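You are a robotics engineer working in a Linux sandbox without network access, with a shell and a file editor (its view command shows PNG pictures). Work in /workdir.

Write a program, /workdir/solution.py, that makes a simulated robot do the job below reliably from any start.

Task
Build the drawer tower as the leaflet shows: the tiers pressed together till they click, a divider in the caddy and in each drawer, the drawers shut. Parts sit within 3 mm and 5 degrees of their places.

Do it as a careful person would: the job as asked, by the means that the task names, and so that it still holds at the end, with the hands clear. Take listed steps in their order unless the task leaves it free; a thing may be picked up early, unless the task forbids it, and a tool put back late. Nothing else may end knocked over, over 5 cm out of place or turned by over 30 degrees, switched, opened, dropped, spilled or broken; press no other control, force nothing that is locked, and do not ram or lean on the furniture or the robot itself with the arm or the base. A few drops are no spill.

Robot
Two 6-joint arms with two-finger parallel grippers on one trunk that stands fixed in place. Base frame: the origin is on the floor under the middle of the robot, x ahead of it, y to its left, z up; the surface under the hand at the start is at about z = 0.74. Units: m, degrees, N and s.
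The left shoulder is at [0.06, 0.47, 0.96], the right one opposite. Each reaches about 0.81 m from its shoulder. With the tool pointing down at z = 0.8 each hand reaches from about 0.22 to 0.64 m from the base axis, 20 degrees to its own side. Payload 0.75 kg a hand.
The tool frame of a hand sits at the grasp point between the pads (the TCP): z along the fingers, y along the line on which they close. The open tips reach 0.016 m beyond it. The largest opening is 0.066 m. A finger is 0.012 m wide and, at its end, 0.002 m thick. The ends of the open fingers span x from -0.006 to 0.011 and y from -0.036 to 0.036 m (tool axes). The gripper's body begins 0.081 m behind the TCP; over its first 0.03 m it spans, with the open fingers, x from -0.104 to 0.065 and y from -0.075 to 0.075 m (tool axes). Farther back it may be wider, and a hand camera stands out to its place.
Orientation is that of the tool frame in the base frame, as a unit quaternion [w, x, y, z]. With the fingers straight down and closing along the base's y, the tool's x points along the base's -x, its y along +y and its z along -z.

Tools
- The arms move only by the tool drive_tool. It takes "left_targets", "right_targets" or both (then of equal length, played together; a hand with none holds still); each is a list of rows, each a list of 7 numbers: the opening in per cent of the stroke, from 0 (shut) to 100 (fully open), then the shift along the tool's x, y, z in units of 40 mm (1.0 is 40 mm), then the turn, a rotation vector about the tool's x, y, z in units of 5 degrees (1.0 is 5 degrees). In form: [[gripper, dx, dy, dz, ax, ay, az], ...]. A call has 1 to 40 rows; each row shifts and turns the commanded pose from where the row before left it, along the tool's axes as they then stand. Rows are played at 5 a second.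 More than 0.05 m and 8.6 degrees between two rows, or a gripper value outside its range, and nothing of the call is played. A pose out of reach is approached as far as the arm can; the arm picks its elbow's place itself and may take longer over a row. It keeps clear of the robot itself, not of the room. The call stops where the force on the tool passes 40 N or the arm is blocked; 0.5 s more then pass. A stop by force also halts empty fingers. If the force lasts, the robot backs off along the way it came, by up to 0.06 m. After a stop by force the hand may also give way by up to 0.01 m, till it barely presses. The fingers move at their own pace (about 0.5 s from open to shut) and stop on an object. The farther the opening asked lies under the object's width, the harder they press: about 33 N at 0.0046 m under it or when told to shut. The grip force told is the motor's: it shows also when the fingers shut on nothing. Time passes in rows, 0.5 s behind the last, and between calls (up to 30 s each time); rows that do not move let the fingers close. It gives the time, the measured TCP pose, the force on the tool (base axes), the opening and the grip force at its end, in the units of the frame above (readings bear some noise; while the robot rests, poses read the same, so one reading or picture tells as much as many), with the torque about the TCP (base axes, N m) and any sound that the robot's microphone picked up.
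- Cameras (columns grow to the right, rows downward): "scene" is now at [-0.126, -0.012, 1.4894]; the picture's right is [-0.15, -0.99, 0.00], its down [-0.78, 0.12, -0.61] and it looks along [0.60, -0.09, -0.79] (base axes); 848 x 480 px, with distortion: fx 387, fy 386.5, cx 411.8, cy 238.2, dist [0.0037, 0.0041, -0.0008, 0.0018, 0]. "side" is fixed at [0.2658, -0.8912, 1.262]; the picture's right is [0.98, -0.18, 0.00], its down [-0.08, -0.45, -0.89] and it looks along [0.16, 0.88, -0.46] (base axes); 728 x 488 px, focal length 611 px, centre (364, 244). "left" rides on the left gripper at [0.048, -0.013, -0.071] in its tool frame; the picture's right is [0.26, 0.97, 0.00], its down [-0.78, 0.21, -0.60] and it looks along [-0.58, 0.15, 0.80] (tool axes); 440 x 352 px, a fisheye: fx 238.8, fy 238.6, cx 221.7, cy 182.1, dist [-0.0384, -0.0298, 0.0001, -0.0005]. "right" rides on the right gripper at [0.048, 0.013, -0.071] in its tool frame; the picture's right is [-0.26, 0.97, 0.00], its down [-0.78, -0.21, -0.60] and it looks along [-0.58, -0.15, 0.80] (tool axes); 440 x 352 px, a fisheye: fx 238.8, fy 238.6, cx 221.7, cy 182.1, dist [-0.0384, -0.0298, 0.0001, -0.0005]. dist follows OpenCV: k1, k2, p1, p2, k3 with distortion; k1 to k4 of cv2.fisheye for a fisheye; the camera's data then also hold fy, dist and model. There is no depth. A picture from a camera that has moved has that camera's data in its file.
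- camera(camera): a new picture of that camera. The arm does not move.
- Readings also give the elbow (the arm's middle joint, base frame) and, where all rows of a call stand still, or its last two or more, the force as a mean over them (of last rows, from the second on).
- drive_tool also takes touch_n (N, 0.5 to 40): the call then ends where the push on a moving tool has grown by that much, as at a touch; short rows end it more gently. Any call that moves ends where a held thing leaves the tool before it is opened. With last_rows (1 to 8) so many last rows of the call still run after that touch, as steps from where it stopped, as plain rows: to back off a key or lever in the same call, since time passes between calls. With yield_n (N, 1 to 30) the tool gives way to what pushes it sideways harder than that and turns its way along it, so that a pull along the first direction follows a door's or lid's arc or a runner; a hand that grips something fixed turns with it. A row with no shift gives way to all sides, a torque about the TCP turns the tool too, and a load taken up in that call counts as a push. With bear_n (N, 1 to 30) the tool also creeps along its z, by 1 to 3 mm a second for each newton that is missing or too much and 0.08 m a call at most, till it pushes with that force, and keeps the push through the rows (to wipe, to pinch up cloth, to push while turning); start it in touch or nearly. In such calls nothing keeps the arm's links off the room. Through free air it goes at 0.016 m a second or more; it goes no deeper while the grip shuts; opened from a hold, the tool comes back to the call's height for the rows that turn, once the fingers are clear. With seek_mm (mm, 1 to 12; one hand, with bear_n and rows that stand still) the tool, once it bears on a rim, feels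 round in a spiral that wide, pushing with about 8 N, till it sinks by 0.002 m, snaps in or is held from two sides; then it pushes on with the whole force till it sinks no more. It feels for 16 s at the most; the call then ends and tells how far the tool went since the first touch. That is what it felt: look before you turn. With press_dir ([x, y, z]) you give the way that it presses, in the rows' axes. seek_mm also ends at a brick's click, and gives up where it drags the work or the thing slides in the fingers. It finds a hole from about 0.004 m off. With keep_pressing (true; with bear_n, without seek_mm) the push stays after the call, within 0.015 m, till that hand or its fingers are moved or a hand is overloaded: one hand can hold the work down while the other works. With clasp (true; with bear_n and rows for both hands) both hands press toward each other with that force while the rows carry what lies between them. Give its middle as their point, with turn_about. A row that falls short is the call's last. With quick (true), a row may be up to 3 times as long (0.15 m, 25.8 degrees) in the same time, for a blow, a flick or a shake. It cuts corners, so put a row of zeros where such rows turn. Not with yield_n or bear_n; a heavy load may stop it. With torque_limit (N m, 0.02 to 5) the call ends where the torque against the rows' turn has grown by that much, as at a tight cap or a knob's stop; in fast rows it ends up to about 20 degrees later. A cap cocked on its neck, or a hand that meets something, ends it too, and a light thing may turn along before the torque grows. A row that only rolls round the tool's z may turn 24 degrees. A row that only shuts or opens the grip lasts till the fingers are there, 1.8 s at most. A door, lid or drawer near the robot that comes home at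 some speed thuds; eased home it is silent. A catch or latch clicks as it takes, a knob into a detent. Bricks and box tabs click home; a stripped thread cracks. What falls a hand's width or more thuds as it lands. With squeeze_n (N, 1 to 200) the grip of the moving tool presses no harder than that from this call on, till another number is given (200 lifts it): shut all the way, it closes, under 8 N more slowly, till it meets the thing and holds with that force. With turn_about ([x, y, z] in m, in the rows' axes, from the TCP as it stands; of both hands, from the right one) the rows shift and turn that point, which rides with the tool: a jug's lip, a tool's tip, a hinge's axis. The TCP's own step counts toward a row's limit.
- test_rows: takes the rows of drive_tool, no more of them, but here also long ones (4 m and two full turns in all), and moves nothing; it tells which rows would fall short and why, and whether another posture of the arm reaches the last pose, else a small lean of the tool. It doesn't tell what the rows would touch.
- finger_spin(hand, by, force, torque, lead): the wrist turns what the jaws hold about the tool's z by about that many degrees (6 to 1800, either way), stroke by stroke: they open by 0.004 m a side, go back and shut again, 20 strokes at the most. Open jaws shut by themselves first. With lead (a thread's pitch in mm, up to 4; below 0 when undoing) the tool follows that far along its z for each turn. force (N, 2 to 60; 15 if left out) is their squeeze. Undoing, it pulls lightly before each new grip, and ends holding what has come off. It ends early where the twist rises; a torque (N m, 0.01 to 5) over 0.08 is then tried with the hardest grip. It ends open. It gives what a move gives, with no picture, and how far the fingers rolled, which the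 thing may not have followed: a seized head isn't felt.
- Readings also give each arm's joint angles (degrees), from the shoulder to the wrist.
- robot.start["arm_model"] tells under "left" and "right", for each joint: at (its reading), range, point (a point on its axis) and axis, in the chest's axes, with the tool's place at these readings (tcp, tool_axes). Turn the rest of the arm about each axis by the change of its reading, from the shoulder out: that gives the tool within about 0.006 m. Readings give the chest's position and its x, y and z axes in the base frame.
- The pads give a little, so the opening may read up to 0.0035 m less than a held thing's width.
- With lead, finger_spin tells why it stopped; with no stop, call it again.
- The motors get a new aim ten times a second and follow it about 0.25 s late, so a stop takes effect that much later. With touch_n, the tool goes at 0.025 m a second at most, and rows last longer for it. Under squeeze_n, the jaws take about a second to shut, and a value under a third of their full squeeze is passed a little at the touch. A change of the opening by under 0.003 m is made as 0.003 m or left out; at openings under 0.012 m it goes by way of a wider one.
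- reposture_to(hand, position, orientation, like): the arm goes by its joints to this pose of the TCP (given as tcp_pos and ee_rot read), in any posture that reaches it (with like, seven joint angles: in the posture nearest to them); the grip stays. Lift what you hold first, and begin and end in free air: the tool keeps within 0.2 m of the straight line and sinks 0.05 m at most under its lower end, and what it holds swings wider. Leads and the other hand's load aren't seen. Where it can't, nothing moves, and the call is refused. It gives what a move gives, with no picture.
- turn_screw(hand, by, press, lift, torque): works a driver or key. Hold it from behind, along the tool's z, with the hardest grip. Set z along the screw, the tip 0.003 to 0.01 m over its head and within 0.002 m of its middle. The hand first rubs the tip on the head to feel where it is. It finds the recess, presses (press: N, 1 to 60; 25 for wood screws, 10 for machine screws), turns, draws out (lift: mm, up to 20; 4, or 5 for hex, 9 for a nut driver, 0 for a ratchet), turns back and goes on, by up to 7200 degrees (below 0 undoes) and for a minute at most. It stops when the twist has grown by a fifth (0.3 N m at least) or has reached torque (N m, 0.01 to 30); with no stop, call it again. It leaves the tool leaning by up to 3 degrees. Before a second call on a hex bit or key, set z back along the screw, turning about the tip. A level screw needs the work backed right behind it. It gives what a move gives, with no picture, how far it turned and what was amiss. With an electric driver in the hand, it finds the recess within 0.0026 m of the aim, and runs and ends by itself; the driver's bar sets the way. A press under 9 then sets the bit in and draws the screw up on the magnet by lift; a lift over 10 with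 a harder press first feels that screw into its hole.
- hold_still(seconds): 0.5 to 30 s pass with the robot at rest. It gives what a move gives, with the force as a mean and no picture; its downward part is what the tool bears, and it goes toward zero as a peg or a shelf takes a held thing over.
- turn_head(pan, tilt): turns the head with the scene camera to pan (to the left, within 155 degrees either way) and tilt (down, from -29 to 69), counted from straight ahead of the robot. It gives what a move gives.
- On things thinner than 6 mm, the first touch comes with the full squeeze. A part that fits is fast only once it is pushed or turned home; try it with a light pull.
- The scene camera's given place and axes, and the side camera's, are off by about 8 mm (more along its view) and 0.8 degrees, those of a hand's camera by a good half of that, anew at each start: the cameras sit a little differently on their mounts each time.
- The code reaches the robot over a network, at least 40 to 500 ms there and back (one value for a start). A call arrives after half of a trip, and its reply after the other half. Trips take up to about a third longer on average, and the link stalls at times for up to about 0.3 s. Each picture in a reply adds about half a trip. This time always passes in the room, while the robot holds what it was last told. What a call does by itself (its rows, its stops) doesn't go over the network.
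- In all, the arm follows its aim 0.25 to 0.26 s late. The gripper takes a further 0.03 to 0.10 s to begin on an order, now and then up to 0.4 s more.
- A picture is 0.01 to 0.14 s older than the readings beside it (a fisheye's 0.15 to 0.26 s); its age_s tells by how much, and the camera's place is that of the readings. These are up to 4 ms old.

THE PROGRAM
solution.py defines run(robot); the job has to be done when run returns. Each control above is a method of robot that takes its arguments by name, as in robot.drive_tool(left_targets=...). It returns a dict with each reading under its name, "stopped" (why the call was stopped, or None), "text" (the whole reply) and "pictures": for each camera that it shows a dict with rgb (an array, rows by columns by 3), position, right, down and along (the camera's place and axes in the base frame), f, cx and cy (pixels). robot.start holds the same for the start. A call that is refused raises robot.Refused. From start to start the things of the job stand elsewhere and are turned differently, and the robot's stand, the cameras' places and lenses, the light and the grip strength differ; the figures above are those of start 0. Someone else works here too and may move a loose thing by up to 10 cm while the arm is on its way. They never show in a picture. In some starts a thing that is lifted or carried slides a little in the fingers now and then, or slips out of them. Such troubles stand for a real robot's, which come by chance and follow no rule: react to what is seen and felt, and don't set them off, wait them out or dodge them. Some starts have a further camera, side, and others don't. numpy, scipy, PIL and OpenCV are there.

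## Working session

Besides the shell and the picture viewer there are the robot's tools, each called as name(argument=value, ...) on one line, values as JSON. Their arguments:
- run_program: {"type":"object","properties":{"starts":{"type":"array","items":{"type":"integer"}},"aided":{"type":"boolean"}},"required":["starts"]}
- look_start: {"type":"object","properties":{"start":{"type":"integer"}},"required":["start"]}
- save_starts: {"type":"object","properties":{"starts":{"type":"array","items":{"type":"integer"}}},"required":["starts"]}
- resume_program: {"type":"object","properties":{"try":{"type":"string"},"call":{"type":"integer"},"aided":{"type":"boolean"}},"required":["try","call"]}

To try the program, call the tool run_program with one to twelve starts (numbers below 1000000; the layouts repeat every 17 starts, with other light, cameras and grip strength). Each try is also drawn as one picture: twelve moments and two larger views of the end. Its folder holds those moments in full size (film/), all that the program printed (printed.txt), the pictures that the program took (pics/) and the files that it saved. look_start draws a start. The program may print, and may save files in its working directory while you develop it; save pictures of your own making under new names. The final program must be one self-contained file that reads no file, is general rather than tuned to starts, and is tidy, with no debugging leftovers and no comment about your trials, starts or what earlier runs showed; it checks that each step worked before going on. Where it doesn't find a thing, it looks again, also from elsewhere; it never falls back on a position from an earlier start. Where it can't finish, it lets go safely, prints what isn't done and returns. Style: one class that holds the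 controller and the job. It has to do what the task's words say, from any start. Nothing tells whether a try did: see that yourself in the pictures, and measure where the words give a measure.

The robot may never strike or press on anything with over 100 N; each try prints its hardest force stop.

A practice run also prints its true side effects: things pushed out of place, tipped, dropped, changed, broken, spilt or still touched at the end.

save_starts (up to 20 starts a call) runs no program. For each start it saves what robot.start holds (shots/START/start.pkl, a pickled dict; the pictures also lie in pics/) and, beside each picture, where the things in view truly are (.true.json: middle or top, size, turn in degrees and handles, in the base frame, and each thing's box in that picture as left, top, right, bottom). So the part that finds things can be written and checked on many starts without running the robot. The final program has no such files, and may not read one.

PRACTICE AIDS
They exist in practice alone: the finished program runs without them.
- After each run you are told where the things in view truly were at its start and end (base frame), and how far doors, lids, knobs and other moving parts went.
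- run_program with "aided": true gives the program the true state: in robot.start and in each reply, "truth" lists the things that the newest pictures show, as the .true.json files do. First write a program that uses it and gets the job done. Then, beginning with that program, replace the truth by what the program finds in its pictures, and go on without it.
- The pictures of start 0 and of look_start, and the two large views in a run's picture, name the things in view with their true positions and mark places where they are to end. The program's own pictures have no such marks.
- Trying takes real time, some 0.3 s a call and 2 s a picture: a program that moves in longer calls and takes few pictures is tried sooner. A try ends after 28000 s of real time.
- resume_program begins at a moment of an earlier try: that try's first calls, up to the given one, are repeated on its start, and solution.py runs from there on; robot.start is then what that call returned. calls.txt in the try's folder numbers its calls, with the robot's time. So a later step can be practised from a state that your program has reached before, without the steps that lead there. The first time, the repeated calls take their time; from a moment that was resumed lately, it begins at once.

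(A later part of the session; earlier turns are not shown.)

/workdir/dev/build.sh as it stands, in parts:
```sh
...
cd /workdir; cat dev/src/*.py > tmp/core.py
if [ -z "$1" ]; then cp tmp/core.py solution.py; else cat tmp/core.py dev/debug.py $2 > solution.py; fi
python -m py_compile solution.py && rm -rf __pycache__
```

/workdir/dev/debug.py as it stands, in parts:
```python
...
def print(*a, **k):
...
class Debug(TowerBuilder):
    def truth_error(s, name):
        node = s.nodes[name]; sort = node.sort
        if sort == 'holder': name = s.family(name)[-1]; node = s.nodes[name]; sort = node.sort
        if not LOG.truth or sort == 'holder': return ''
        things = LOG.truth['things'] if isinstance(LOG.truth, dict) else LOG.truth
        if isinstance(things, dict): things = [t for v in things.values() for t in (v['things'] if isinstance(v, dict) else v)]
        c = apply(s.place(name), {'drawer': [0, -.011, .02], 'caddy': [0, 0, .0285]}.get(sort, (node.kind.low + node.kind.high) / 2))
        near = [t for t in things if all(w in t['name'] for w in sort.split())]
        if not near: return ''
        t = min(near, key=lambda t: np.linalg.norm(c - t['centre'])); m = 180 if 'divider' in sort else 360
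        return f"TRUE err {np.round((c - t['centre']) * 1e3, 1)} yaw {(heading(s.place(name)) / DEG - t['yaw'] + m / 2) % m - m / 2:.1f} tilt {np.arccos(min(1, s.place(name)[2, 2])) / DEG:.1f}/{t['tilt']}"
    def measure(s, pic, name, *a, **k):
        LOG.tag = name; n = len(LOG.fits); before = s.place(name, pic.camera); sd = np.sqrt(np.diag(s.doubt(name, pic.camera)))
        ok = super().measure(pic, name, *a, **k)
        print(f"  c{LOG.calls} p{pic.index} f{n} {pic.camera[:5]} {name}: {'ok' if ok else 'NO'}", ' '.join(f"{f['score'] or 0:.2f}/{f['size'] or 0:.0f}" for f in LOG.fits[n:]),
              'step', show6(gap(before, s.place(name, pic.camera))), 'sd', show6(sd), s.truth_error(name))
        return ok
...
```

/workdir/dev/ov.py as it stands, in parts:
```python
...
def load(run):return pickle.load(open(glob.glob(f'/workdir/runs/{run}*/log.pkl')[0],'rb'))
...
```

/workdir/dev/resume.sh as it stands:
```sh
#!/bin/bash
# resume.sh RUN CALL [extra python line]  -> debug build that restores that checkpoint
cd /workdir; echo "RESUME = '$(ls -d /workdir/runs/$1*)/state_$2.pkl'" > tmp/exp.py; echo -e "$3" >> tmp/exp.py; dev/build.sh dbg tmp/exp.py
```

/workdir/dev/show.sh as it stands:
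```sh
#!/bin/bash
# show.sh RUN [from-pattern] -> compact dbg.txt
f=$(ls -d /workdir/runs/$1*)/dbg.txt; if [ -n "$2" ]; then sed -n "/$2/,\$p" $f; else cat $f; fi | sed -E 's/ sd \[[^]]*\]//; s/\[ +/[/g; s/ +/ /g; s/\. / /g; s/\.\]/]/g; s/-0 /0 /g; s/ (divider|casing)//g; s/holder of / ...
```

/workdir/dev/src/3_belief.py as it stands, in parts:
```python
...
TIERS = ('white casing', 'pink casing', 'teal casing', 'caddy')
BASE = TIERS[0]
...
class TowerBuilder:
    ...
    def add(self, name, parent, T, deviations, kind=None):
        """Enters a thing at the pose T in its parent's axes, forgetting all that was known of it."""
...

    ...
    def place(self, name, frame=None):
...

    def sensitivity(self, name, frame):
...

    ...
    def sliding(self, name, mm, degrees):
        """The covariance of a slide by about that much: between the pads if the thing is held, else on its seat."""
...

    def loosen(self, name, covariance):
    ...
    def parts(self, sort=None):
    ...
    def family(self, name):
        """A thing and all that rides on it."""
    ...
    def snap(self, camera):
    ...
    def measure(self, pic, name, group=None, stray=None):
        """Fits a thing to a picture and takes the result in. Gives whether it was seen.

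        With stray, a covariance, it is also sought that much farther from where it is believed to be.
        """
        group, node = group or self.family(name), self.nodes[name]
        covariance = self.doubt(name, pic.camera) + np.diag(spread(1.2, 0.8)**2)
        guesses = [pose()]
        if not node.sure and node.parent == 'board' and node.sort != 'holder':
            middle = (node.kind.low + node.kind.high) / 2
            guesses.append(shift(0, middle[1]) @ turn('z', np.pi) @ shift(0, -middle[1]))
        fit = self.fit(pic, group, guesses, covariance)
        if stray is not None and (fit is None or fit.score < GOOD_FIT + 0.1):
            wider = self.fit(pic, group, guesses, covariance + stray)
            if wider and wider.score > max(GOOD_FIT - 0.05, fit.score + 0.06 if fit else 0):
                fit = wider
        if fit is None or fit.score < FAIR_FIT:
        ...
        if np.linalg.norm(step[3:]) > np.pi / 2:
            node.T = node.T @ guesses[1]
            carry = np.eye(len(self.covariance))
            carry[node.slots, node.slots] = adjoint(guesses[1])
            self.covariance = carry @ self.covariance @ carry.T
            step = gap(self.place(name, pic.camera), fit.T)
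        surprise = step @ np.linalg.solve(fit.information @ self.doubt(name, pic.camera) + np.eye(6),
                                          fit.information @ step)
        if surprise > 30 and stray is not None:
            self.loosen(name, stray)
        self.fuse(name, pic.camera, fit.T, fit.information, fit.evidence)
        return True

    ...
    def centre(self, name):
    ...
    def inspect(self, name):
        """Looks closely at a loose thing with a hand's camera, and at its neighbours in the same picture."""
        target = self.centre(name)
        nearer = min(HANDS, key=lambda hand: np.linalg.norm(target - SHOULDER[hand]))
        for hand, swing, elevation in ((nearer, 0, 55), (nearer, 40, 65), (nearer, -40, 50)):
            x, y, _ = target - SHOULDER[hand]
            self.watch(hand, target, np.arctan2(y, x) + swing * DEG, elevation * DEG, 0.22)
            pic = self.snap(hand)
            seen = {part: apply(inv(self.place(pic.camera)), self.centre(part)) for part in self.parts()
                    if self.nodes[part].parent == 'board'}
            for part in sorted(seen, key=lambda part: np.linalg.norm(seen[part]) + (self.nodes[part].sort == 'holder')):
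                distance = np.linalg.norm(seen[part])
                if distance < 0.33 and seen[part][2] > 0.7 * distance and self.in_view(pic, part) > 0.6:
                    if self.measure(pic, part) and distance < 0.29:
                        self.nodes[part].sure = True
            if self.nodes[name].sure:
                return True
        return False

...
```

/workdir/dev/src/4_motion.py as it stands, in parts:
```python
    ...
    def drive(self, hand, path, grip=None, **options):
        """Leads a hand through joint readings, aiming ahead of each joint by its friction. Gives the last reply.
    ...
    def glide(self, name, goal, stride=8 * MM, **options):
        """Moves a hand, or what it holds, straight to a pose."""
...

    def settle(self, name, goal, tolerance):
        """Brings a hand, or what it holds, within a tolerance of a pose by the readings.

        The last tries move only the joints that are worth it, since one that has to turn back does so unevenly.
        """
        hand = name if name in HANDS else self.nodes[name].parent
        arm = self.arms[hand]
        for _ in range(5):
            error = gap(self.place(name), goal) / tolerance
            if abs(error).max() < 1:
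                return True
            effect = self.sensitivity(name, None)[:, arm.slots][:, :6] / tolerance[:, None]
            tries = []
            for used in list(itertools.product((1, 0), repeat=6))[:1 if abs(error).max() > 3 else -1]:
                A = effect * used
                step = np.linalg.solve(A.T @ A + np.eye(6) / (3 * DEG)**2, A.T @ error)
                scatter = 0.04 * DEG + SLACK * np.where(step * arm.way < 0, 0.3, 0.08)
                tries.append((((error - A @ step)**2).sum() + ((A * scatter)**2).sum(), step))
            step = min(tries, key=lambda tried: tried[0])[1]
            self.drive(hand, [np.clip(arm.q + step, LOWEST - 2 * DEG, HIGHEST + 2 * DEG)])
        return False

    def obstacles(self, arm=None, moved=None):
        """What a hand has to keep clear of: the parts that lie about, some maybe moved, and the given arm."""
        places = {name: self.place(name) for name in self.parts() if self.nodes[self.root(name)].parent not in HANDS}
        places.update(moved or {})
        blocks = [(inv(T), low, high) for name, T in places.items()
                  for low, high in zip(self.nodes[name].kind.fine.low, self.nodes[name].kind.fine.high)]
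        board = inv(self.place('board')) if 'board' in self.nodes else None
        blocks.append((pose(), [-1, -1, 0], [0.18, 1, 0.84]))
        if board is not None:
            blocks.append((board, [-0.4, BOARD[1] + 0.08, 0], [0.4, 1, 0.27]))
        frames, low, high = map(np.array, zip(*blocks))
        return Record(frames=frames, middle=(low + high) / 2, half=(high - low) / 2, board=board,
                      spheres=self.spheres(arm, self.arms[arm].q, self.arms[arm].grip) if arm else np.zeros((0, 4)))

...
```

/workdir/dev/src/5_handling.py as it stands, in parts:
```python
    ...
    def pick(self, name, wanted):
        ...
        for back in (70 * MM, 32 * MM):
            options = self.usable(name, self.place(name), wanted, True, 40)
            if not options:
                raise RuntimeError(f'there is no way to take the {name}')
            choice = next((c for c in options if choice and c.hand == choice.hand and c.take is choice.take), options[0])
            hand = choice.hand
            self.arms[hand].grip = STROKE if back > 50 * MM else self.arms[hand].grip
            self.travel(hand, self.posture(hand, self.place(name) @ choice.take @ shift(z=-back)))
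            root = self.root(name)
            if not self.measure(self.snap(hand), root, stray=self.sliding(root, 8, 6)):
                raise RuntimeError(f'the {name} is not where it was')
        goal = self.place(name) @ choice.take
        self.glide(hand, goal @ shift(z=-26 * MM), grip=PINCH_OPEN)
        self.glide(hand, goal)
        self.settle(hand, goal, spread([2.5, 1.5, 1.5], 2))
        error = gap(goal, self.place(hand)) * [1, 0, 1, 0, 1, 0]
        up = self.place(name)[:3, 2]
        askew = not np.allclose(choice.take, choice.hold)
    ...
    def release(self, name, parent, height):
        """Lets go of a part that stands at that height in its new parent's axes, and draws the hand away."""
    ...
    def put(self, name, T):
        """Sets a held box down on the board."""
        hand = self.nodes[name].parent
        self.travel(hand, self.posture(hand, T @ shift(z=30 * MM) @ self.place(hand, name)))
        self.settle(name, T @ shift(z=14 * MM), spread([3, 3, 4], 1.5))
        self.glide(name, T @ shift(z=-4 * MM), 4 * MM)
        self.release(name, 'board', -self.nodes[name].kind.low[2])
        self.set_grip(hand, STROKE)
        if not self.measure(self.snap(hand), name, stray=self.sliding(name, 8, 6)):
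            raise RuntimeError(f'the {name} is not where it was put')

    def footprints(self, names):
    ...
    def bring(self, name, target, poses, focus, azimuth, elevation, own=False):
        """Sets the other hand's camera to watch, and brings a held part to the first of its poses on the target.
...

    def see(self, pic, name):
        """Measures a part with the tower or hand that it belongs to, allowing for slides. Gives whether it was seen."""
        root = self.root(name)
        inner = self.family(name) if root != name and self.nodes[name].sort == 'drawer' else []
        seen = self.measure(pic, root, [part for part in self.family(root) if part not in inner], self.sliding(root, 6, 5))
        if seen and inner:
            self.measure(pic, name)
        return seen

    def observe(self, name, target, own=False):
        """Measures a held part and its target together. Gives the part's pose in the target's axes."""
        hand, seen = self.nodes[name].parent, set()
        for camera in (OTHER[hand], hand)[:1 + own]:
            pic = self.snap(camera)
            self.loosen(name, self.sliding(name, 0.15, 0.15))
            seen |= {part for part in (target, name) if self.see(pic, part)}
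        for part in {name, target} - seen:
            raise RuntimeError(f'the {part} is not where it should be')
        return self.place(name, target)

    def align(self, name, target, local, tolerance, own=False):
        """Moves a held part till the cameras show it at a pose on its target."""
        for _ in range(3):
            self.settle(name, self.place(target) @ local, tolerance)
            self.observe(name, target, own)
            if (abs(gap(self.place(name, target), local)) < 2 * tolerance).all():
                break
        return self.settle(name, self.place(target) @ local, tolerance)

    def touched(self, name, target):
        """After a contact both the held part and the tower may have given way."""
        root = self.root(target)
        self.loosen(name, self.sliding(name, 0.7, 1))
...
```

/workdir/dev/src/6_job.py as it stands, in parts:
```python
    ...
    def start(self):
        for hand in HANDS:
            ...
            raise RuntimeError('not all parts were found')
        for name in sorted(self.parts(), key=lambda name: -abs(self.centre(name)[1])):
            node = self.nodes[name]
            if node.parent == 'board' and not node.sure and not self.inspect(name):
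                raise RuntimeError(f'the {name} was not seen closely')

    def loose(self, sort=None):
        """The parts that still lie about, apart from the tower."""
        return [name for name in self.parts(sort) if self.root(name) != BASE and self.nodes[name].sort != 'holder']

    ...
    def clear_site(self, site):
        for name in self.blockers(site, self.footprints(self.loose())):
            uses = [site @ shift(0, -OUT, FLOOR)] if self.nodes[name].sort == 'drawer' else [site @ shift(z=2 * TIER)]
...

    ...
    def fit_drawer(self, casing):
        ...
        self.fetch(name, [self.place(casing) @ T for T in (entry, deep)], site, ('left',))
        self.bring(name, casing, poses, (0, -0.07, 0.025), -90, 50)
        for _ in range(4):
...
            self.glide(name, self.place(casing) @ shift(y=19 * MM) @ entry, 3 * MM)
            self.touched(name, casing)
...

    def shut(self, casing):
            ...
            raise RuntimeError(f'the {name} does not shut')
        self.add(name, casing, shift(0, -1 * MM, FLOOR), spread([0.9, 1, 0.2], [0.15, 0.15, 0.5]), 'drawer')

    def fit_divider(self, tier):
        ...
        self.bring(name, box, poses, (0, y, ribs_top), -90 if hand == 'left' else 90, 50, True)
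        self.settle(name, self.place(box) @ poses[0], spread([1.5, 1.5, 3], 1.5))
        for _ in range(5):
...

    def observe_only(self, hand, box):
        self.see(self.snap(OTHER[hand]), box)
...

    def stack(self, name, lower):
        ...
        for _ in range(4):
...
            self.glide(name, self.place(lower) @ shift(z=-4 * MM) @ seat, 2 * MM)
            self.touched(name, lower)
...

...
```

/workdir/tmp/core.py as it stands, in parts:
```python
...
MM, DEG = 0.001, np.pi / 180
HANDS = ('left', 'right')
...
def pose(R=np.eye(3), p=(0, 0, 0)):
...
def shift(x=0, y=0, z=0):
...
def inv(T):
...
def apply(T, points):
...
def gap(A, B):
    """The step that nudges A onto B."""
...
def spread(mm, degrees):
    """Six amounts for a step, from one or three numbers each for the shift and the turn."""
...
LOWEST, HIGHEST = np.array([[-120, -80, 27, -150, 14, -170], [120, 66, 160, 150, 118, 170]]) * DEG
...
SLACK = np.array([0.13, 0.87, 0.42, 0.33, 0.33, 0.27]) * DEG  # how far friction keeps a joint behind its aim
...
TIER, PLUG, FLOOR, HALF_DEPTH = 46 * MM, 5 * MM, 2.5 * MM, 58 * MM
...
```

View /workdir/tmp/ov.png

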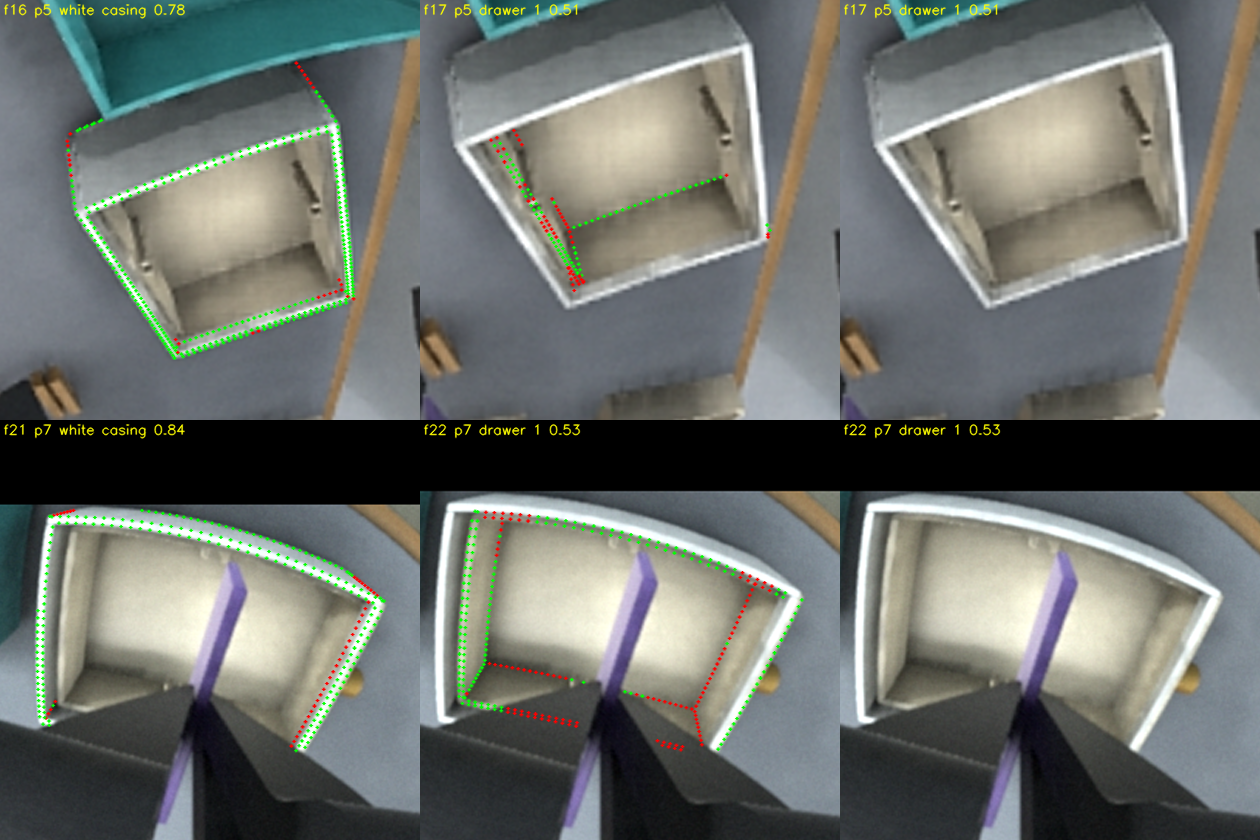

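```bash
cd /workdir; python - <<'EOF'
p='dev/src/4_motion.py';s=open(p).read()
a=s.index("    def settle(self");b=s.index("    def obstacles")
s=s[:a]+'''    def trim(self, name, goal, tolerance):
        """One move of a hand, or what it holds, to a pose close by.

        A small one uses only the joints that are worth it, since a joint that has to turn back does so unevenly.
        """
        hand = name if name in HANDS else self.nodes[name].parent
        arm, error = self.arms[hand], gap(self.place(name), goal) / tolerance
        effect, tries = self.sensitivity(name, None)[:, arm.slots][:, :6] / tolerance[:, None], []
        for used in list(itertools.product((1, 0), repeat=6))[:-1]:
            A = effect * used
            step = np.linalg.solve(A.T @ A + np.eye(6) / (10 * DEG)**2, A.T @ error)
            scatter = 0.04 * DEG + SLACK * np.where(step * arm.way < 0, 0.25, 0.06)
            tries.append((((error - A @ step)**2).sum() + ((A * scatter)**2).sum(), step))
        step = min(tries, key=lambda tried: tried[0])[1]
        self.drive(hand, [np.clip(arm.q + step, LOWEST - 2 * DEG, HIGHEST + 2 * DEG)])

    def settle(self, name, goal, tolerance):
        """Brings a hand, or what it holds, within a tolerance of a pose by the readings."""
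        for _ in range(4):
            if (abs(gap(self.place(name), goal)) < tolerance).all():
                break
            self.trim(name, goal, tolerance)

    def creep(self, name, goal, tolerance, stride=4 * MM):
        """Goes to a pose in short moves, each of which also takes out what the last one erred."""
        start = self.place(name)
        way = apply(inv(goal), start[:3, 3]) * (tolerance[:3] == tolerance[:3].max())
        count = int(np.linalg.norm(way) / stride + 0.5)
        for k in range(count - 1, -1, -1):
            self.trim(name, goal @ pose(p=way * k / count), tolerance)
        self.settle(name, goal, tolerance)

'''+s[b:]
open(p,'w').write(s)

p='dev/src/5_handling.py';s=open(p).read()
a=s.index("    def see(self");b=s.index("    def observe")
s=s[:a]+'''    def see(self, pic, name):
        """Measures a part with the boxes that it belongs to, allowing for slides. Gives whether it was seen.

        What lies inside a box shows too faintly to be of use.
        """
        root = self.root(name)
        if self.nodes[root].sort == 'holder':
            return self.measure(pic, name)
        group = [part for part in self.family(root) if part == root or part in TIERS]
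        return self.measure(pic, root, group, self.sliding(root, 6, 5))

'''+s[b:]
s=s.replace('''            root = self.root(name)
            if not self.measure(self.snap(hand), root, stray=self.sliding(root, 8, 6)):''','''            if not self.see(self.snap(hand), name):''')
s=s.replace("if not self.measure(self.snap(hand), name, stray=self.sliding(name, 8, 6)):","if not self.see(self.snap(hand), name):")
a=s.index("    def align");b=s.index("    def touched")
s=s[:a]+'''    def align(self, name, target, local, tolerance, own=False):
        """Moves a held part till the cameras show it at a pose on its target."""
        for _ in range(3):
            self.creep(name, self.place(target) @ local, tolerance)
            self.observe(name, target, own)
            if (abs(gap(self.place(name, target), local)) < 2.5 * tolerance).all():
                break

'''+s[b:]
open(p,'w').write(s)

p='dev/src/3_belief.py';s=open(p).read()
s=s.replace("if not node.sure and node.parent == 'board' and node.sort != 'holder':","if not node.sure and node.parent == 'board':")
s=s.replace('''        if surprise > 30 and stray is not None:
            self.loosen(name, stray)
''','''        self.surprise = surprise
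        if surprise > 30:
            if stray is None:
                return False
            self.loosen(name, stray)
''')
s=s.replace('''            seen = {part: apply(inv(self.place(pic.camera)), self.centre(part)) for part in self.parts()
                    if self.nodes[part].parent == 'board'}
            for part in sorted(seen, key=lambda part: np.linalg.norm(seen[part]) + (self.nodes[part].sort == 'holder')):''','''            seen = {part: apply(inv(self.place(pic.camera)), self.centre(part)) for part in self.loose()}
            for part in sorted(seen, key=lambda part: np.linalg.norm(seen[part]) + ('divider' in part)):''')
open(p,'w').write(s)

p='dev/src/6_job.py';s=open(p).read()
s=s.replace('''        for name in sorted(self.parts(), key=lambda name: -abs(self.centre(name)[1])):
            node = self.nodes[name]
            if node.parent == 'board' and not node.sure and not self.inspect(name):''','''        for name in sorted(self.loose(), key=lambda name: -abs(self.centre(name)[1])):
            if not self.nodes[name].sure and not self.inspect(name):''')
s=s.replace('''        """The parts that still lie about, apart from the tower."""
        return [name for name in self.parts(sort) if self.root(name) != BASE and self.nodes[name].sort != 'holder']''','''        """The parts that stand on the board or in their holders."""
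        return [name for name in self.parts(sort) if self.nodes[name].sort != 'holder'
                and self.nodes[name].parent in ('board', *self.parts('holder'))]''')
s=s.replace("self.footprints(self.loose()))","self.footprints(set(self.loose()) - {BASE}))")
s=s.replace("spread([0.9, 1, 0.2], [0.15, 0.15, 0.5]), 'drawer')","spread(0.2, 0.15), 'drawer')")
s=s.replace('''            self.align(name, casing, entry, spread([0.7, 2, 0.9], [0.7, 0.8, 0.5]))
''','''            self.align(name, casing, shift(y=-8 * MM) @ entry, spread([1, 2, 1.2], 1))
            self.align(name, casing, entry, tolerance)
            self.settle(name, self.place(casing) @ entry, tolerance)
''').replace("        self.bring(name, casing, poses","        tolerance = spread([0.7, 2, 0.9], [0.7, 0.8, 0.5])\n        self.bring(name, casing, poses")
a=s.index("        self.settle(name, self.place(box) @ poses[0]");b=s.index("    def observe_only")
s=s[:a]+'''        tolerance = spread([0.7, 0.5, 1.5], [1, 1, 0.5])
        for x, y in ((0, 0), (0, 0), (1, 1), (-1, -1), (1, -1), (-1, 1)):
            aim = self.place(box) @ shift(x * MM, y * MM)
            self.align(name, box, shift(x * MM, y * MM, rim - ribs_top) @ hover, tolerance, True)
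            self.align(name, box, shift(x * MM, y * MM) @ hover, tolerance, True)
            self.creep(name, self.place(box) @ shift(x * MM, y * MM, -2.5 * MM) @ hover, tolerance)
            print('>>> at', gap(hover, self.place(name, box)) / spread(1, 1))
            self.glide(name, shift(z=-9 * MM) @ self.place(name), 3 * MM)
            self.touched(name, box)
            ends = apply(self.observe(name, box, True), [[-0.04, 0, 0], [0.04, 0, 0]])
            print('>>> got', gap(hover, self.place(name, box)) / spread(1, 1), (ends[:, 2] - ribs_top) / MM)
            if ends[:, 2].max() < ribs_top - 2.5 * MM:
                break
            self.glide(name, shift(z=rim - ribs_top + 22 * MM) @ self.place(name))
            self.touched(name, box)
            self.observe(name, box, True)
        else:
            raise RuntimeError(f'the {name} does not go into its slots')
        self.glide(name, self.place(box) @ shift(z=-2 * MM) @ seat, 3 * MM)
        self.touched(name, box)
        print('>>> seat', gap(seat, self.observe(name, box, True)) / spread(1, 1))
        self.release(name, box, FLOOR)
        self.add(name, box, seat, spread(0.2, 0.15), sort)
        self.loosen(BASE, self.sliding(BASE, 2, 2))
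        self.observe_only(hand, box)

'''+s[b:]
s=s.replace("            aim = self.place(box) @ shift(x * MM, y * MM)\n","")
s=s.replace('''            self.align(name, lower, hover, spread([0.7, 0.7, 1.5], [0.8, 0.8, 0.5]))
            self.glide(name, self.place(lower) @ shift(z=-4 * MM) @ seat, 2 * MM)''','''            tolerance = spread([0.7, 0.7, 1.5], [0.8, 0.8, 0.5])
            self.align(name, lower, shift(z=8 * MM) @ hover, tolerance)
            self.align(name, lower, hover, tolerance)
            self.creep(name, self.place(lower) @ shift(z=-2.5 * MM) @ hover, tolerance)
            print('>>> at', gap(seat, self.place(name, lower)) / spread(1, 1))
            self.glide(name, shift(z=-11 * MM) @ self.place(name), 3 * MM)''')
open(p,'w').write(s)
p='dev/debug.py';s=open(p).read()
s=s.replace("        ok = super().measure(pic, name, *a, **k)","        s.surprise = 0; ok = super().measure(pic, name, *a, **k)").replace("              'step', show6","              f's{s.surprise:.0f}', show6")
s=s.replace("f\"TRUE err {","f\"T {").replace(" yaw {("," {(").replace(" tilt {np"," {np")
open(p,'w').write(s)
EOF
dev/resume.sh 009 92 "def experiment(b): b.add('drawer 1', BASE, shift(0, -1 * MM, FLOOR), spread(0.2, 0.15), 'drawer'); b.done = 4; b.build()"
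```

```text
(no output)
```

resume_program(try="009_start1", call=92, aided=true)

```text
start 1: the program ran to its end; ended at 427 s after 215 calls; force stops 1, the hardest at 40 N; side effects: tower pink is still touched; picture: runs/013_start1/film.png
truly, at the start (base frame, m): small cream drawer middle [0.367, 0.158, 0.773], turned 152.0 degrees; low purple divider middle [0.518, 0.12, 0.767], turned -100.0 degrees; small cream drawer middle [0.428, 0.347, 0.773], turned 65.0 degrees; low purple divider middle [0.565, 0.111, 0.767], turned -100.0 degrees; small cream drawer middle [0.593, 0.277, 0.773], turned 61.0 degrees; low purple divider middle [0.612, 0.103, 0.767], turned -100.0 degrees; tall yellow divider middle [0.512, -0.194, 0.776], turned -100.0 degrees; pink casing middle [0.318, -0.393, 0.776], turned -155.0 degrees; teal casing middle [0.338, -0.044, 0.778], turned -107.0 degrees; white brush caddy middle [0.513, -0.393, 0.786], turned 35.0 degrees; grey work board middle [0.451, -0.026, 0.752], turned -100.0 degrees; white casing middle [0.495, -0.034, 0.778], turned -100.0 degrees
truly, at the end (base frame, m): small cream drawer middle [0.392, 0.029, 0.781], turned -179.0 degrees; low purple divider middle [0.392, 0.016, 0.778], turned 1.0 degrees; small cream drawer middle [0.428, 0.347, 0.773], turned 65.0 degrees; low purple divider middle [0.565, 0.111, 0.767], turned -100.0 degrees; small cream drawer middle [0.593, 0.277, 0.773], turned 61.0 degrees; low purple divider middle [0.612, 0.103, 0.767], turned -100.0 degrees; tall yellow divider middle [0.512, -0.194, 0.776], turned -100.0 degrees; pink casing middle [0.393, 0.012, 0.825], turned -180.0 degrees; teal casing middle [0.34, -0.14, 0.779], turned -91.0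 degrees; white brush caddy middle [0.513, -0.393, 0.786], turned 35.0 degrees; white casing middle [0.393, 0.012, 0.778], turned -180.0 degrees; grey work board middle [0.451, -0.026, 0.752], turned -100.0 degrees; drawer tower leaflet middle [0.846, -0.028, 0.873], turned -109.0 degrees
RuntimeError: the right arm stopped: stopped in row 10 (right hand): the force on the tool passed its limit at 40 N (the readings are from after the stop); the commanded pose is now the measured one
```

```bash
cd /workdir; dev/show.sh 013 | grep -v '^left_\|^right_\|^chest\|^head\|joints allow' | head -120
```

```text
== fit_divider ['white']: call 92 t 0 {'left': [0.9, 0.2, -0.5, -0.8, 2.1, -1.1], 'right': [0.5, -0.3, 0.0, -0.3, -0.7, -1.5]}
- c92 pick ['purple 2']
 c94 p0 f0 left purple 2: ok 0.80/19 s1 [-2.6 0.2 1.1 0.4 0.3 -0.1] T [0.9 4.7 0.1] 1.0 0.2/0
 c96 p1 f1 left purple 2: ok 0.51/38 s4 [2 -0.5 -2.1 0.3 -0.1 -0.2] T [1.3 4.7 0.1] 0.9 0.4/0
 c105 p2 f2 right white: ok 0.76/48 s7 [-0.5 4 -0.2 0 0 0.6] T [0 2.2 0 ] 0.3 0.2/0
 c107 p3 f3 right white: ok 0.84/54 s1 [0.3 0.2 -0.7 0.1 0 0 ] T [0 2.4 0 ] 0.3 0.2/0
 c107 p3 f4 right purple 2: ok 0.64/29 0.65/29 s1 [1.9 0 2.6 0.2 0.8 0.2] T [0 1.3 0.2] 1.0 1.3/0
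 c108 p4 f6 left white: ok 0.70/77 s12 [1.1 -2 5.1 -0.3 -0.2 0.2] T [0.7 1.9 -0.1] 0.3 0.2/0
 c108 p4 f7 left purple 2: ok 0.64/59 0.70/59 s3 [0.1 0.9 0.2 -0.3 0.1 -0.2] T [-0.1 -0.2 0.6] 0.7 1.5/0
- c108 align ['purple 2', 'drawer 1']
 c114 p5 f9 right white: ok 0.82/56 s1 [0 0 -0.1 0 0.1 0 ] T [0.7 1.8 -0.1] 0.3 0.2/0
 c114 p5 f10 right purple 2: ok 0.56/19 0.58/19 s1 [0.6 0.5 0.1 0.3 -0.6 -0.1] T [0.6 0.8 1.7] 0.6 0.6/1
 c115 p6 f12 left white: ok 0.84/101 s8 [-1.2 -1 0.3 -0.1 0.4 0.3] T [0.8 1.8 0 ] 0.4 0.3/0
 c115 p6 f13 left purple 2: ok 0.53/60 0.64/60 s8 [0.3 -0.1 -0.4 0 -0.1 0.4] T [-0.1 0 1.6] 0.8 0.8/1
 c120 p7 f15 right white: ok 0.82/56 s0 [0 0 0 0 0 -0] T [1 1.5 0 ] 0.3 0.3/0
 c120 p7 f16 right purple 2: ok 0.59/19 0.59/19 s0 [-0.3 0.3 0.2 0.1 -0.1 0 ] T [-0.6 -1.1 1.9] 0.1 0.3/1
 c121 p8 f18 left white: ok 0.90/83 s3 [0.8 0.9 0.7 0.1 -0.1 -0.1] T [1 1.4 0 ] 0.3 0.3/0
 c121 p8 f19 left purple 2: ok 0.55/62 0.64/63 s5 [0 -0.1 -0.2 0 -0.1 0.1] T [0 -0.4 1.1] 0.4 0.3/1
 c125 p9 f21 right white: ok 0.82/56 s0 [0 0 -0.1 0 0 0 ] T [1.1 1.3 0 ] 0.3 0.3/0
 c125 p9 f22 right purple 2: ok 0.57/19 0.59/19 s0 [-0.1 0.4 0.4 0.3 -0.1 0 ] T [0.1 -0.7 2.2] 0.6 0.8/1
 c126 p10 f24 left white: ok 0.80/81 s1 [-0.2 0.4 0.5 0 0.1 -0.1] T [1.4 1 0.1] 0.3 0.3/0
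 c126 p10 f25 left purple 2: ok 0.55/61 0.66/60 s5 [0 0 -0.2 0 0 0.1] T [0.1 -0.5 1.7] 0.8 0.7/1
- c126 align ['purple 2', 'drawer 1']
 c134 p11 f27 right white: ok 0.81/61 s2 [0 0 -0.1 0.1 0 0 ] T [1.5 1 0.1] 0.3 0.3/0
 c134 p11 f28 right purple 2: ok 0.55/21 0.61/21 s2 [0.3 -1.7 -3.3 -0.6 0 0 ] T [0 1.4 -1.7] 0.5 1.1/1
 c135 p12 f30 left white: ok 0.75/98 s26 [-2.5 -2.4 -2.7 -0.2 0 0.4] T [1.6 1.2 0 ] 0.3 0.3/0
 c135 p12 f31 left purple 2: ok 0.52/62 0.61/60 s6 [0.2 0 -0.2 0 -0.1 0 ] T [-1.8 -0.7 0.3] 0.0 1.0/1
 c140 p13 f33 right white: ok 0.81/60 s71 [-1.5 0 0 0.1 0 0.2] T [1.2 1.1 0 ] 0.5 0.2/0
 c140 p13 f34 right purple 2: ok 0.56/21 0.61/21 s0 [-0.1 -0.7 -1 -0.3 -0.1 0 ] T [-1.4 0.6 -0.4] 0.3 1.3/2
 c141 p14 f36 left white: ok 0.78/115 s1 [-0.1 -1.5 -0.9 -0.3 0 0 ] T [1.1 1.4 -0.1] 0.5 0.3/0
 c141 p14 f37 left purple 2: ok 0.52/62 0.61/62 s5 [0.1 0 -0.2 0 0 0.1] T [-1.4 -0.6 0.4] 0.3 1.0/2
>>> at [-0.64 0.12 -2.45 -0.81 -0.46 -0.25]
 c147 p15 f39 right white: ok 0.85/61 s2 [-2.3 0.2 0 0 0.1 -0.3] T [1.4 1 0 ] 0.2 0.3/0
 c147 p15 f40 right purple 2: ok 0.62/18 0.64/18 s1 [-0.6 0.1 0.6 0 -0.7 -0.1] T [0 -0.3 1.3] 0.5 1.5/2
 c148 p16 f42 left white: ok 0.73/157 s6 [1.2 -0.8 0.7 -0.2 -0.2 -0.1] T [1 1.3 0 ] 0.2 0.3/0
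 c148 p16 f43 left purple 2: ok 0.49/61 0.58/61 s6 [-0.2 0.2 -0.1 0 0.1 0 ] T [0.4 -0.9 1.5] 0.6 1.5/2
>>> got [1.94 -0.07 -11.54 -0.48 -1.45 0.41] [-7.56 -5.53]
 c150 p17 f45 right white: ok 0.88/50 s1 [-0.7 1.1 0 0 0 -0.1] T [0.7 1.1 0 ] 1.1 0.3/0
 c150 p17 f46 right purple 2: ok 0.58/13 0.61/13 s0 [0.4 -0.6 -1.1 -0.3 0.3 0 ] T [0 0.3 0.8] 0.9 0.8/1
 c151 p18 f48 left white: ok 0.60/170 0.60/170 s39 [0.4 1 -3.8 0 -0.4 -0.2] T [0.5 -1.7 -0.2] 0.8 0.1/0
 c151 p18 f50 left purple 2: ok 0.50/58 0.66/38 s23 [0.8 -0.6 -0.3 -0.2 -0.8 0.7] T [-0.4 -1.4 3.1] 1.4 0.5/1
>>> seat [0.12 -2.78 4.3 -0.46 -0.03 0.67]
- c151 release ['purple 2', 'drawer 1']
 c154 p19 f52 right white: ok 0.81/68 s3 [0.1 -3.8 0 -0.1 0 0.1] T [0.6 1.7 -0.2] 0.9 0.2/0
 c155 p20 f53 left white: ok 0.81/147 s7 [0.9 0.9 4 0.2 0.1 -0.1] T [0.3 1.9 -0.3] 0.8 0.3/0
== stack ['pink', 'white']: call 155 t 247.2 {'left': [0.7, 0.5, -0.4, -0.3, 0.8, -1.4], 'right': [0.4, -0.2, -0.0, -0.2, -0.7, -1.6]}
- c155 pick ['pink']
 c157 p21 f54 right pink: ok 0.82/116 s2 [1 -2.4 0.1 -0.7 -0.2 0 ] T [2.9 -1.1 -0.5] 0.6 9.3/10
 c159 p22 f55 right pink: ok 0.79/172 s0 [0.5 -0.5 0 0 0 0.1] T [2.9 -0.9 -0.4] 0.6 9.3/10
 c167 p23 f56 left white: ok 0.76/84 s13 [-6.8 -4.9 -4.9 0.1 1 1.1] T [-1.2 3.8 -0.2] 1.4 0.4/0
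 c169 p24 f57 left white: ok 0.70/53 s5 [0.2 -0.8 0.5 -0.1 -0.3 0 ] T [-0.7 3.7 -0.2] 1.3 0.3/0
 c169 p24 f58 left pink: ok 0.67/113 s2 [0.5 -0.2 -1.7 -1 0 -0.5] T [-1.4 1.7 -0.8] 0.0 0.5/1
- c169 align ['pink', 'white']
 c174 p25 f59 left white: ok 0.73/52 s2 [0 -0.2 0.2 0 -0.1 0 ] T [-0.4 3.8 -0.1] 1.2 0.3/0
 c174 p25 f60 left pink: ok 0.67/106 s0 [0.2 0.2 0.2 0 -0.1 0 ] T [-0.4 2.1 -1.5] 0.3 0.4/2
- c174 align ['pink', 'white']
 c181 p26 f61 left white: ok 0.68/39 s139 [-0.1 -2.5 -0.6 0.6 0.4 0 ] T [-0.6 7 -0.4] 1.3 0.8/0
 c181 p26 f62 left pink: ok 0.71/114 s9 [-0.5 -0.5 0.6 0.2 0.1 0.2] T [-1.1 3.1 0.4] 0.7 1.5/3
 c186 p27 f63 left white: ok 0.53/37 0.62/39 s336 [0.4 7.7 -0.1 -0.1 0 -0.3] T [-1.1 -0.8 -0.3] 1.0 0.7/0
 c186 p27 f65 left pink: ok 0.66/107 s1 [0.1 -0.2 0.2 0.1 -0.1 0 ] T [-0.8 3 0.4] 0.7 0.4/2
 c191 p28 f66 left white: ok 0.78/45 s1 [0.1 0.2 0 0 0.2 0 ] T [-1.3 -1 -0.3] 1.0 0.8/0
 c191 p28 f67 left pink: ok 0.64/106 0.65/106 s6 [-1.4 -1.6 0.3 -0.1 0.5 0.2] T [0.5 4 0.5] 0.1 1.0/1
>>> at [-0.1 -0.01 6.84 -0.61 0.08 0.14]
 c196 p29 f69 left white: ok 0.73/29 s2 [0.3 -0.5 -0.2 0.1 0.1 0.6] T [-1.7 -0.6 -0.4] 0.6 0.9/0
 c196 p29 f70 left pink: ok 0.66/102 s4 [0 -0.2 0.1 0.3 -0.3 0.5] T [1.1 4 1.1] 0.7 1.0/1
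stack error [-1.6 -0.57 6.47 -0.96 -0.11 0.07]
- c196 align ['pink', 'white']
 c204 p30 f71 left white: ok 0.69/43 s6 [0 -0.2 -0.5 -0.3 -0.1 0.2] T [-1.6 -1.5 -0.7] 0.8 0.8/0
 c204 p30 f72 left pink: ok 0.70/96 s4 [0.9 0.9 0.2 0 -0.2 -0.4] T [0.1 3 0.6] 0.8 1.2/2
 c206 p31 f73 left white: ok 0.77/45 s4 [0 -0.1 -0.2 -0.2 -0.1 0 ] T [-1.6 -1.5 -0.8] 0.9 0.7/0
 c206 p31 f74 left pink: ok 0.68/95 s3 [0.4 0.2 -0.2 -0.1 -0.1 -0.1] T [0 2.1 0.4] 0.1 1.4/2
- c206 align ['pink', 'white']
 c213 p32 f75 left white: ok 0.77/40 s2 [0.1 0.1 -0.1 0 0 0 ] T [-1.6 -1.6 -0.8] 0.9 0.7/0
 c213 p32 f76 left pink: ok 0.62/101 0.63/101 s1 [-0.8 -1 0.3 -0.1 0.2 0 ] T [0.3 3.3 1 ] 0.8 2.2/1
 c218 p33 f78 left white: ok 0.71/38 s1 [0 0 0 0 0 -0] T [-1.7 -1.6 -0.8] 0.9 0.8/0
 c218 p33 f79 left pink: ok 0.62/103 0.63/103 s4 [0.3 -0.5 0.6 -0.3 -0.2 -0.2] T [0.2 3.1 0.8] 0.3 2.3/1
 c223 p34 f81 left white: ok 0.73/49 s2 [0 0.1 -0.1 0 0.1 0 ] T [-1.7 -1.7 -0.9] 0.9 0.8/0
 c223 p34 f82 left pink: ok 0.60/110 0.61/108 s2 [-0.1 -0.3 -0.5 0 0.1 -0.1] T [0 3.1 1.3] 0.4 1.8/1
>>> at [0.74 -1.07 8.54 -1.18 1.78 -0.38]
 c230 p35 f84 left white: ok 0.70/36 s1 [0 -0.5 0.5 0.1 0.1 0.3] T [-1 0 -0.8] 0.1 0.9/0
 c230 p35 f85 left pink: ok 0.67/101 s18 [-0.7 -1 0.4 0.3 -2.2 0.8] T [1.5 4.4 1.6] 1.5 1.3/0
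stack error [-1.63 -1.88 7.39 -1.11 -0.14 0.37]
- c230 align ['pink', 'white']
 c236 p36 f86 left white: ok 0.78/39 s4 [0.1 0.2 -0.5 -0.2 -0.1 0.1] T [-1.2 -0.6 -0.9] 1.2 0.8/0
 c236 p36 f87 left pink: ok 0.69/97 s26 [2 1.1 -0.6 -0.5 -0.2 -0.3] T [0.1 2.1 0.1] -0.1 0.6/1
 c241 p37 f88 left white: ok 0.80/44 s4 [0 0.2 -0.2 -0.1 -0.1 0 ] T [-1 -0.8 -0.8] 1.2 0.7/0
 c241 p37 f89 left pink: ok 0.69/94 s3 [0.8 0.9 -0.4 0 -0.3 -0.2] T [0 2 -0] 0.3 0.8/2
 c246 p38 f90 left white: ok 0.80/44 s2 [0 0.1 -0.3 -0.1 0 0 ] T [-0.9 -0.9 -0.8] 1.2 0.8/0
 c246 p38 f91 left pink: ok 0.69/95 s2 [-0.1 0 0 -0.1 0.1 -0.2] T [-0.2 1.7 0.2] -0.2 0.7/1
- c246 align ['pink', 'white']
 c253 p39 f92 left white: ok 0.75/41 s3 [0 0.1 0 0 0 0 ] T [-1 -1 -0.8] 1.2 0.8/0
 c253 p39 f93 left pink: ok 0.62/104 0.62/104 s7 [-1.8 -1.8 1.3 -0.1 0.4 0.1] T [0.2 4 2 ] 0.3 2.7/2
 c258 p40 f95 left white: ok 0.70/45 s2 [0 0 0 0 0 0] T [-1 -1.1 -0.7] 0.3 0.7/0
 c258 p40 f96 left pink: ok 0.65/105 0.66/104 s5 [0.3 0.4 0.7 -0.1 -0.2 -0.3] T [0.5 3.5 1.4] 0.3 1.5/1
 c263 p41 f98 left white: ok 0.78/40 s1 [0 0 0 0 0 0] T [-0.9 -1.1 -0.7] 0.3 0.7/0
 c263 p41 f99 left pink: ok 0.62/96 0.62/96 s2 [0.2 0.1 0.1 0.2 0 0.1] T [0.5 2.5 1.8] 0.8 1.8/1
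>>> at [-0.25 -1.23 6.98 -0.45 -0.56 -0.09]
 c270 p42 f101 left white: ok 0.69/33 s1 [-0.2 -0.7 0 0 0.1 0 ] T [-0.8 -1.4 -0.7] 0.3 0.8/0
 c270 p42 f102 left pink: ok 0.68/102 s4 [-0.4 -0.5 0.4 0.4 -0.3 0.1] T [1 3.3 2 ] 0.3 1.0/0
stack error [-1.46 -2.1 7.71 -0.75 -0.4 0.09]
- c270 align ['pink', 'white']
 c277 p43 f103 left white: ok 0.78/46 s3 [0 0.2 -0.1 0 0 0.1] T [-0.8 -1.7 -0.7] 0.3 0.8/0
 c277 p43 f104 left pink: ok 0.69/93 s10 [0 0.3 1.2 -0.2 0.4 -0.3] T [-0.4 2.7 2 ] 0.1 1.6/2
 c283 p44 f105 left white: ok 0.78/46 s1 [0 0 -0.1 0 0 0 ] T [-0.8 -1.6 -0.7] 0.3 0.7/0
 c283 p44 f106 left pink: ok 0.66/94 s3 [0.2 0.7 -0.5 0 0 -0.2] T [-0.9 2 1.4] 0.5 1.4/1
- c283 align ['pink', 'white']
 c290 p45 f107 left white: ok 0.71/47 s1 [0 0.2 -0.1 0 0 0 ] T [-0.8 -1.8 -0.7] 0.3 0.7/0
 c290 p45 f108 left pink: ok 0.63/102 0.64/102 s1 [-0.2 -0.6 0.7 -0.2 0.2 0 ] T [0 2.9 2 ] 0.1 2.4/2
>>> at [-1.07 0.31 7.21 -0.45 -0.48 -0.04]
 c297 p46 f110 left white: ok 0.72/41 s2 [-0.9 -2.3 0 0 0 0.2] T [-0.9 -1.5 -0.7] 0.5 0.8/0
 c297 p46 f111 left pink: ok 0.64/106 0.66/105 s1 [-0.5 -0.5 -0.5 0.1 -0.1 0.2] T [0.1 3.1 1.6] 0.6 1.6/0
stack error [-1.69 -1.33 7.33 -1.43 -0.28 0.16]
- c297 release ['pink', 'white']
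 c300 p47 f113 left pink: ok 0.69/115 s80 [-0.8 -0.7 -1 1.4 -0.3 -0.5] T [-0.1 2.9 2.9] 0.1 1.3/3
== press ['pink', 'right']: call 300 t 409.9 {'left': [0.3, -0.3, -0.3, -0.7, 1.8, -1.9], 'right': [0.4, -0.3, -0.1, -0.3, -0.8, -1.4]}
press 10 t: 421.3
press 20 t: 424.1
 !! 307 ['heard: snap', 'stops so far: 1, the hardest at 40 N', 'stopped in row 10 (right hand): the force on the tool passed its limit at 40 N (the readings are from aft
the right arm stopped: stopped in row 10 (right hand): the force on the tool passed its limit at 40 N (the readings are from after the stop); the commanded pose is now th
^^
```

```bash
cd /workdir; python dev/ov.py 013 56 61 64 62 101 p42 48 51 p47; grep -A22 '^press 10' runs/013_start1/dbg.txt | grep -v '^left\|^chest\|^head\|elbow\|angles\|torque\|ee_rot' | cut -c1-220; python - <<'EOF'
import sys;sys.path.insert(0,'/workdir/dev')
from ov import *
for c,n,k,r in load('013')['moves']:
    if c>=301:print(c,k.get('bear_n'),r['t'],r['right_tcp_pos'],r['right_force'],[ (a,r[a]) for a in r if not a.startswith(('left','right','chest','head','t'))])
EOF
```

```text
press 10 t: 421.3
right_tcp_pos: [0.3885, 0.001, 0.8246]
right_force: [1.1, 2.9, 12.9]
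right_mean force: [-0.97, -0.89, 11.35]
right_opening: 0.0
right_finger_force: 23.6
right joints allow a turn about the tool's z of: [170.0, -170.0]
301 None 413.5 [0.3852, -0.0049, 0.906] [0.5, -0.5, 4.2] [('stopped', None)]
302 None 416.2 [0.381, -0.0098, 0.8287] [-0.2, 0.7, 4.2] [('stopped', None)]
303 None 417.2 [0.3829, -0.0076, 0.827] [1.7, 1.9, 3.9] [('stopped', None)]
304 None 418.4 [0.3855, -0.0036, 0.8266] [-4.7, -6.1, 3.4] [('stopped', None)]
305 10 421.3 [0.3885, 0.001, 0.8246] [1.1, 2.9, 12.9] [('stopped', None)]
306 20 424.1 [0.3912, 0.0045, 0.8245] [-1.6, -2.5, 22.9] [('stopped', None)]
307 30 427.2 [0.3953, 0.0115, 0.824] [-1.7, -1.7, 1.4] [('stopped', 'stopped in row 10 (right hand): the force on the tool passed its limit at 40 N (the readings are from after the stop); the commanded pose is now the measured one'), ('heard', 'snap'), ('stops so far', '1, the hardest at 40 N'), ('stopped in row 10 (right hand)', 'the force on the tool passed its limit at 40 N (the readings are from after the stop); the commanded pose is now the measured one')]
```

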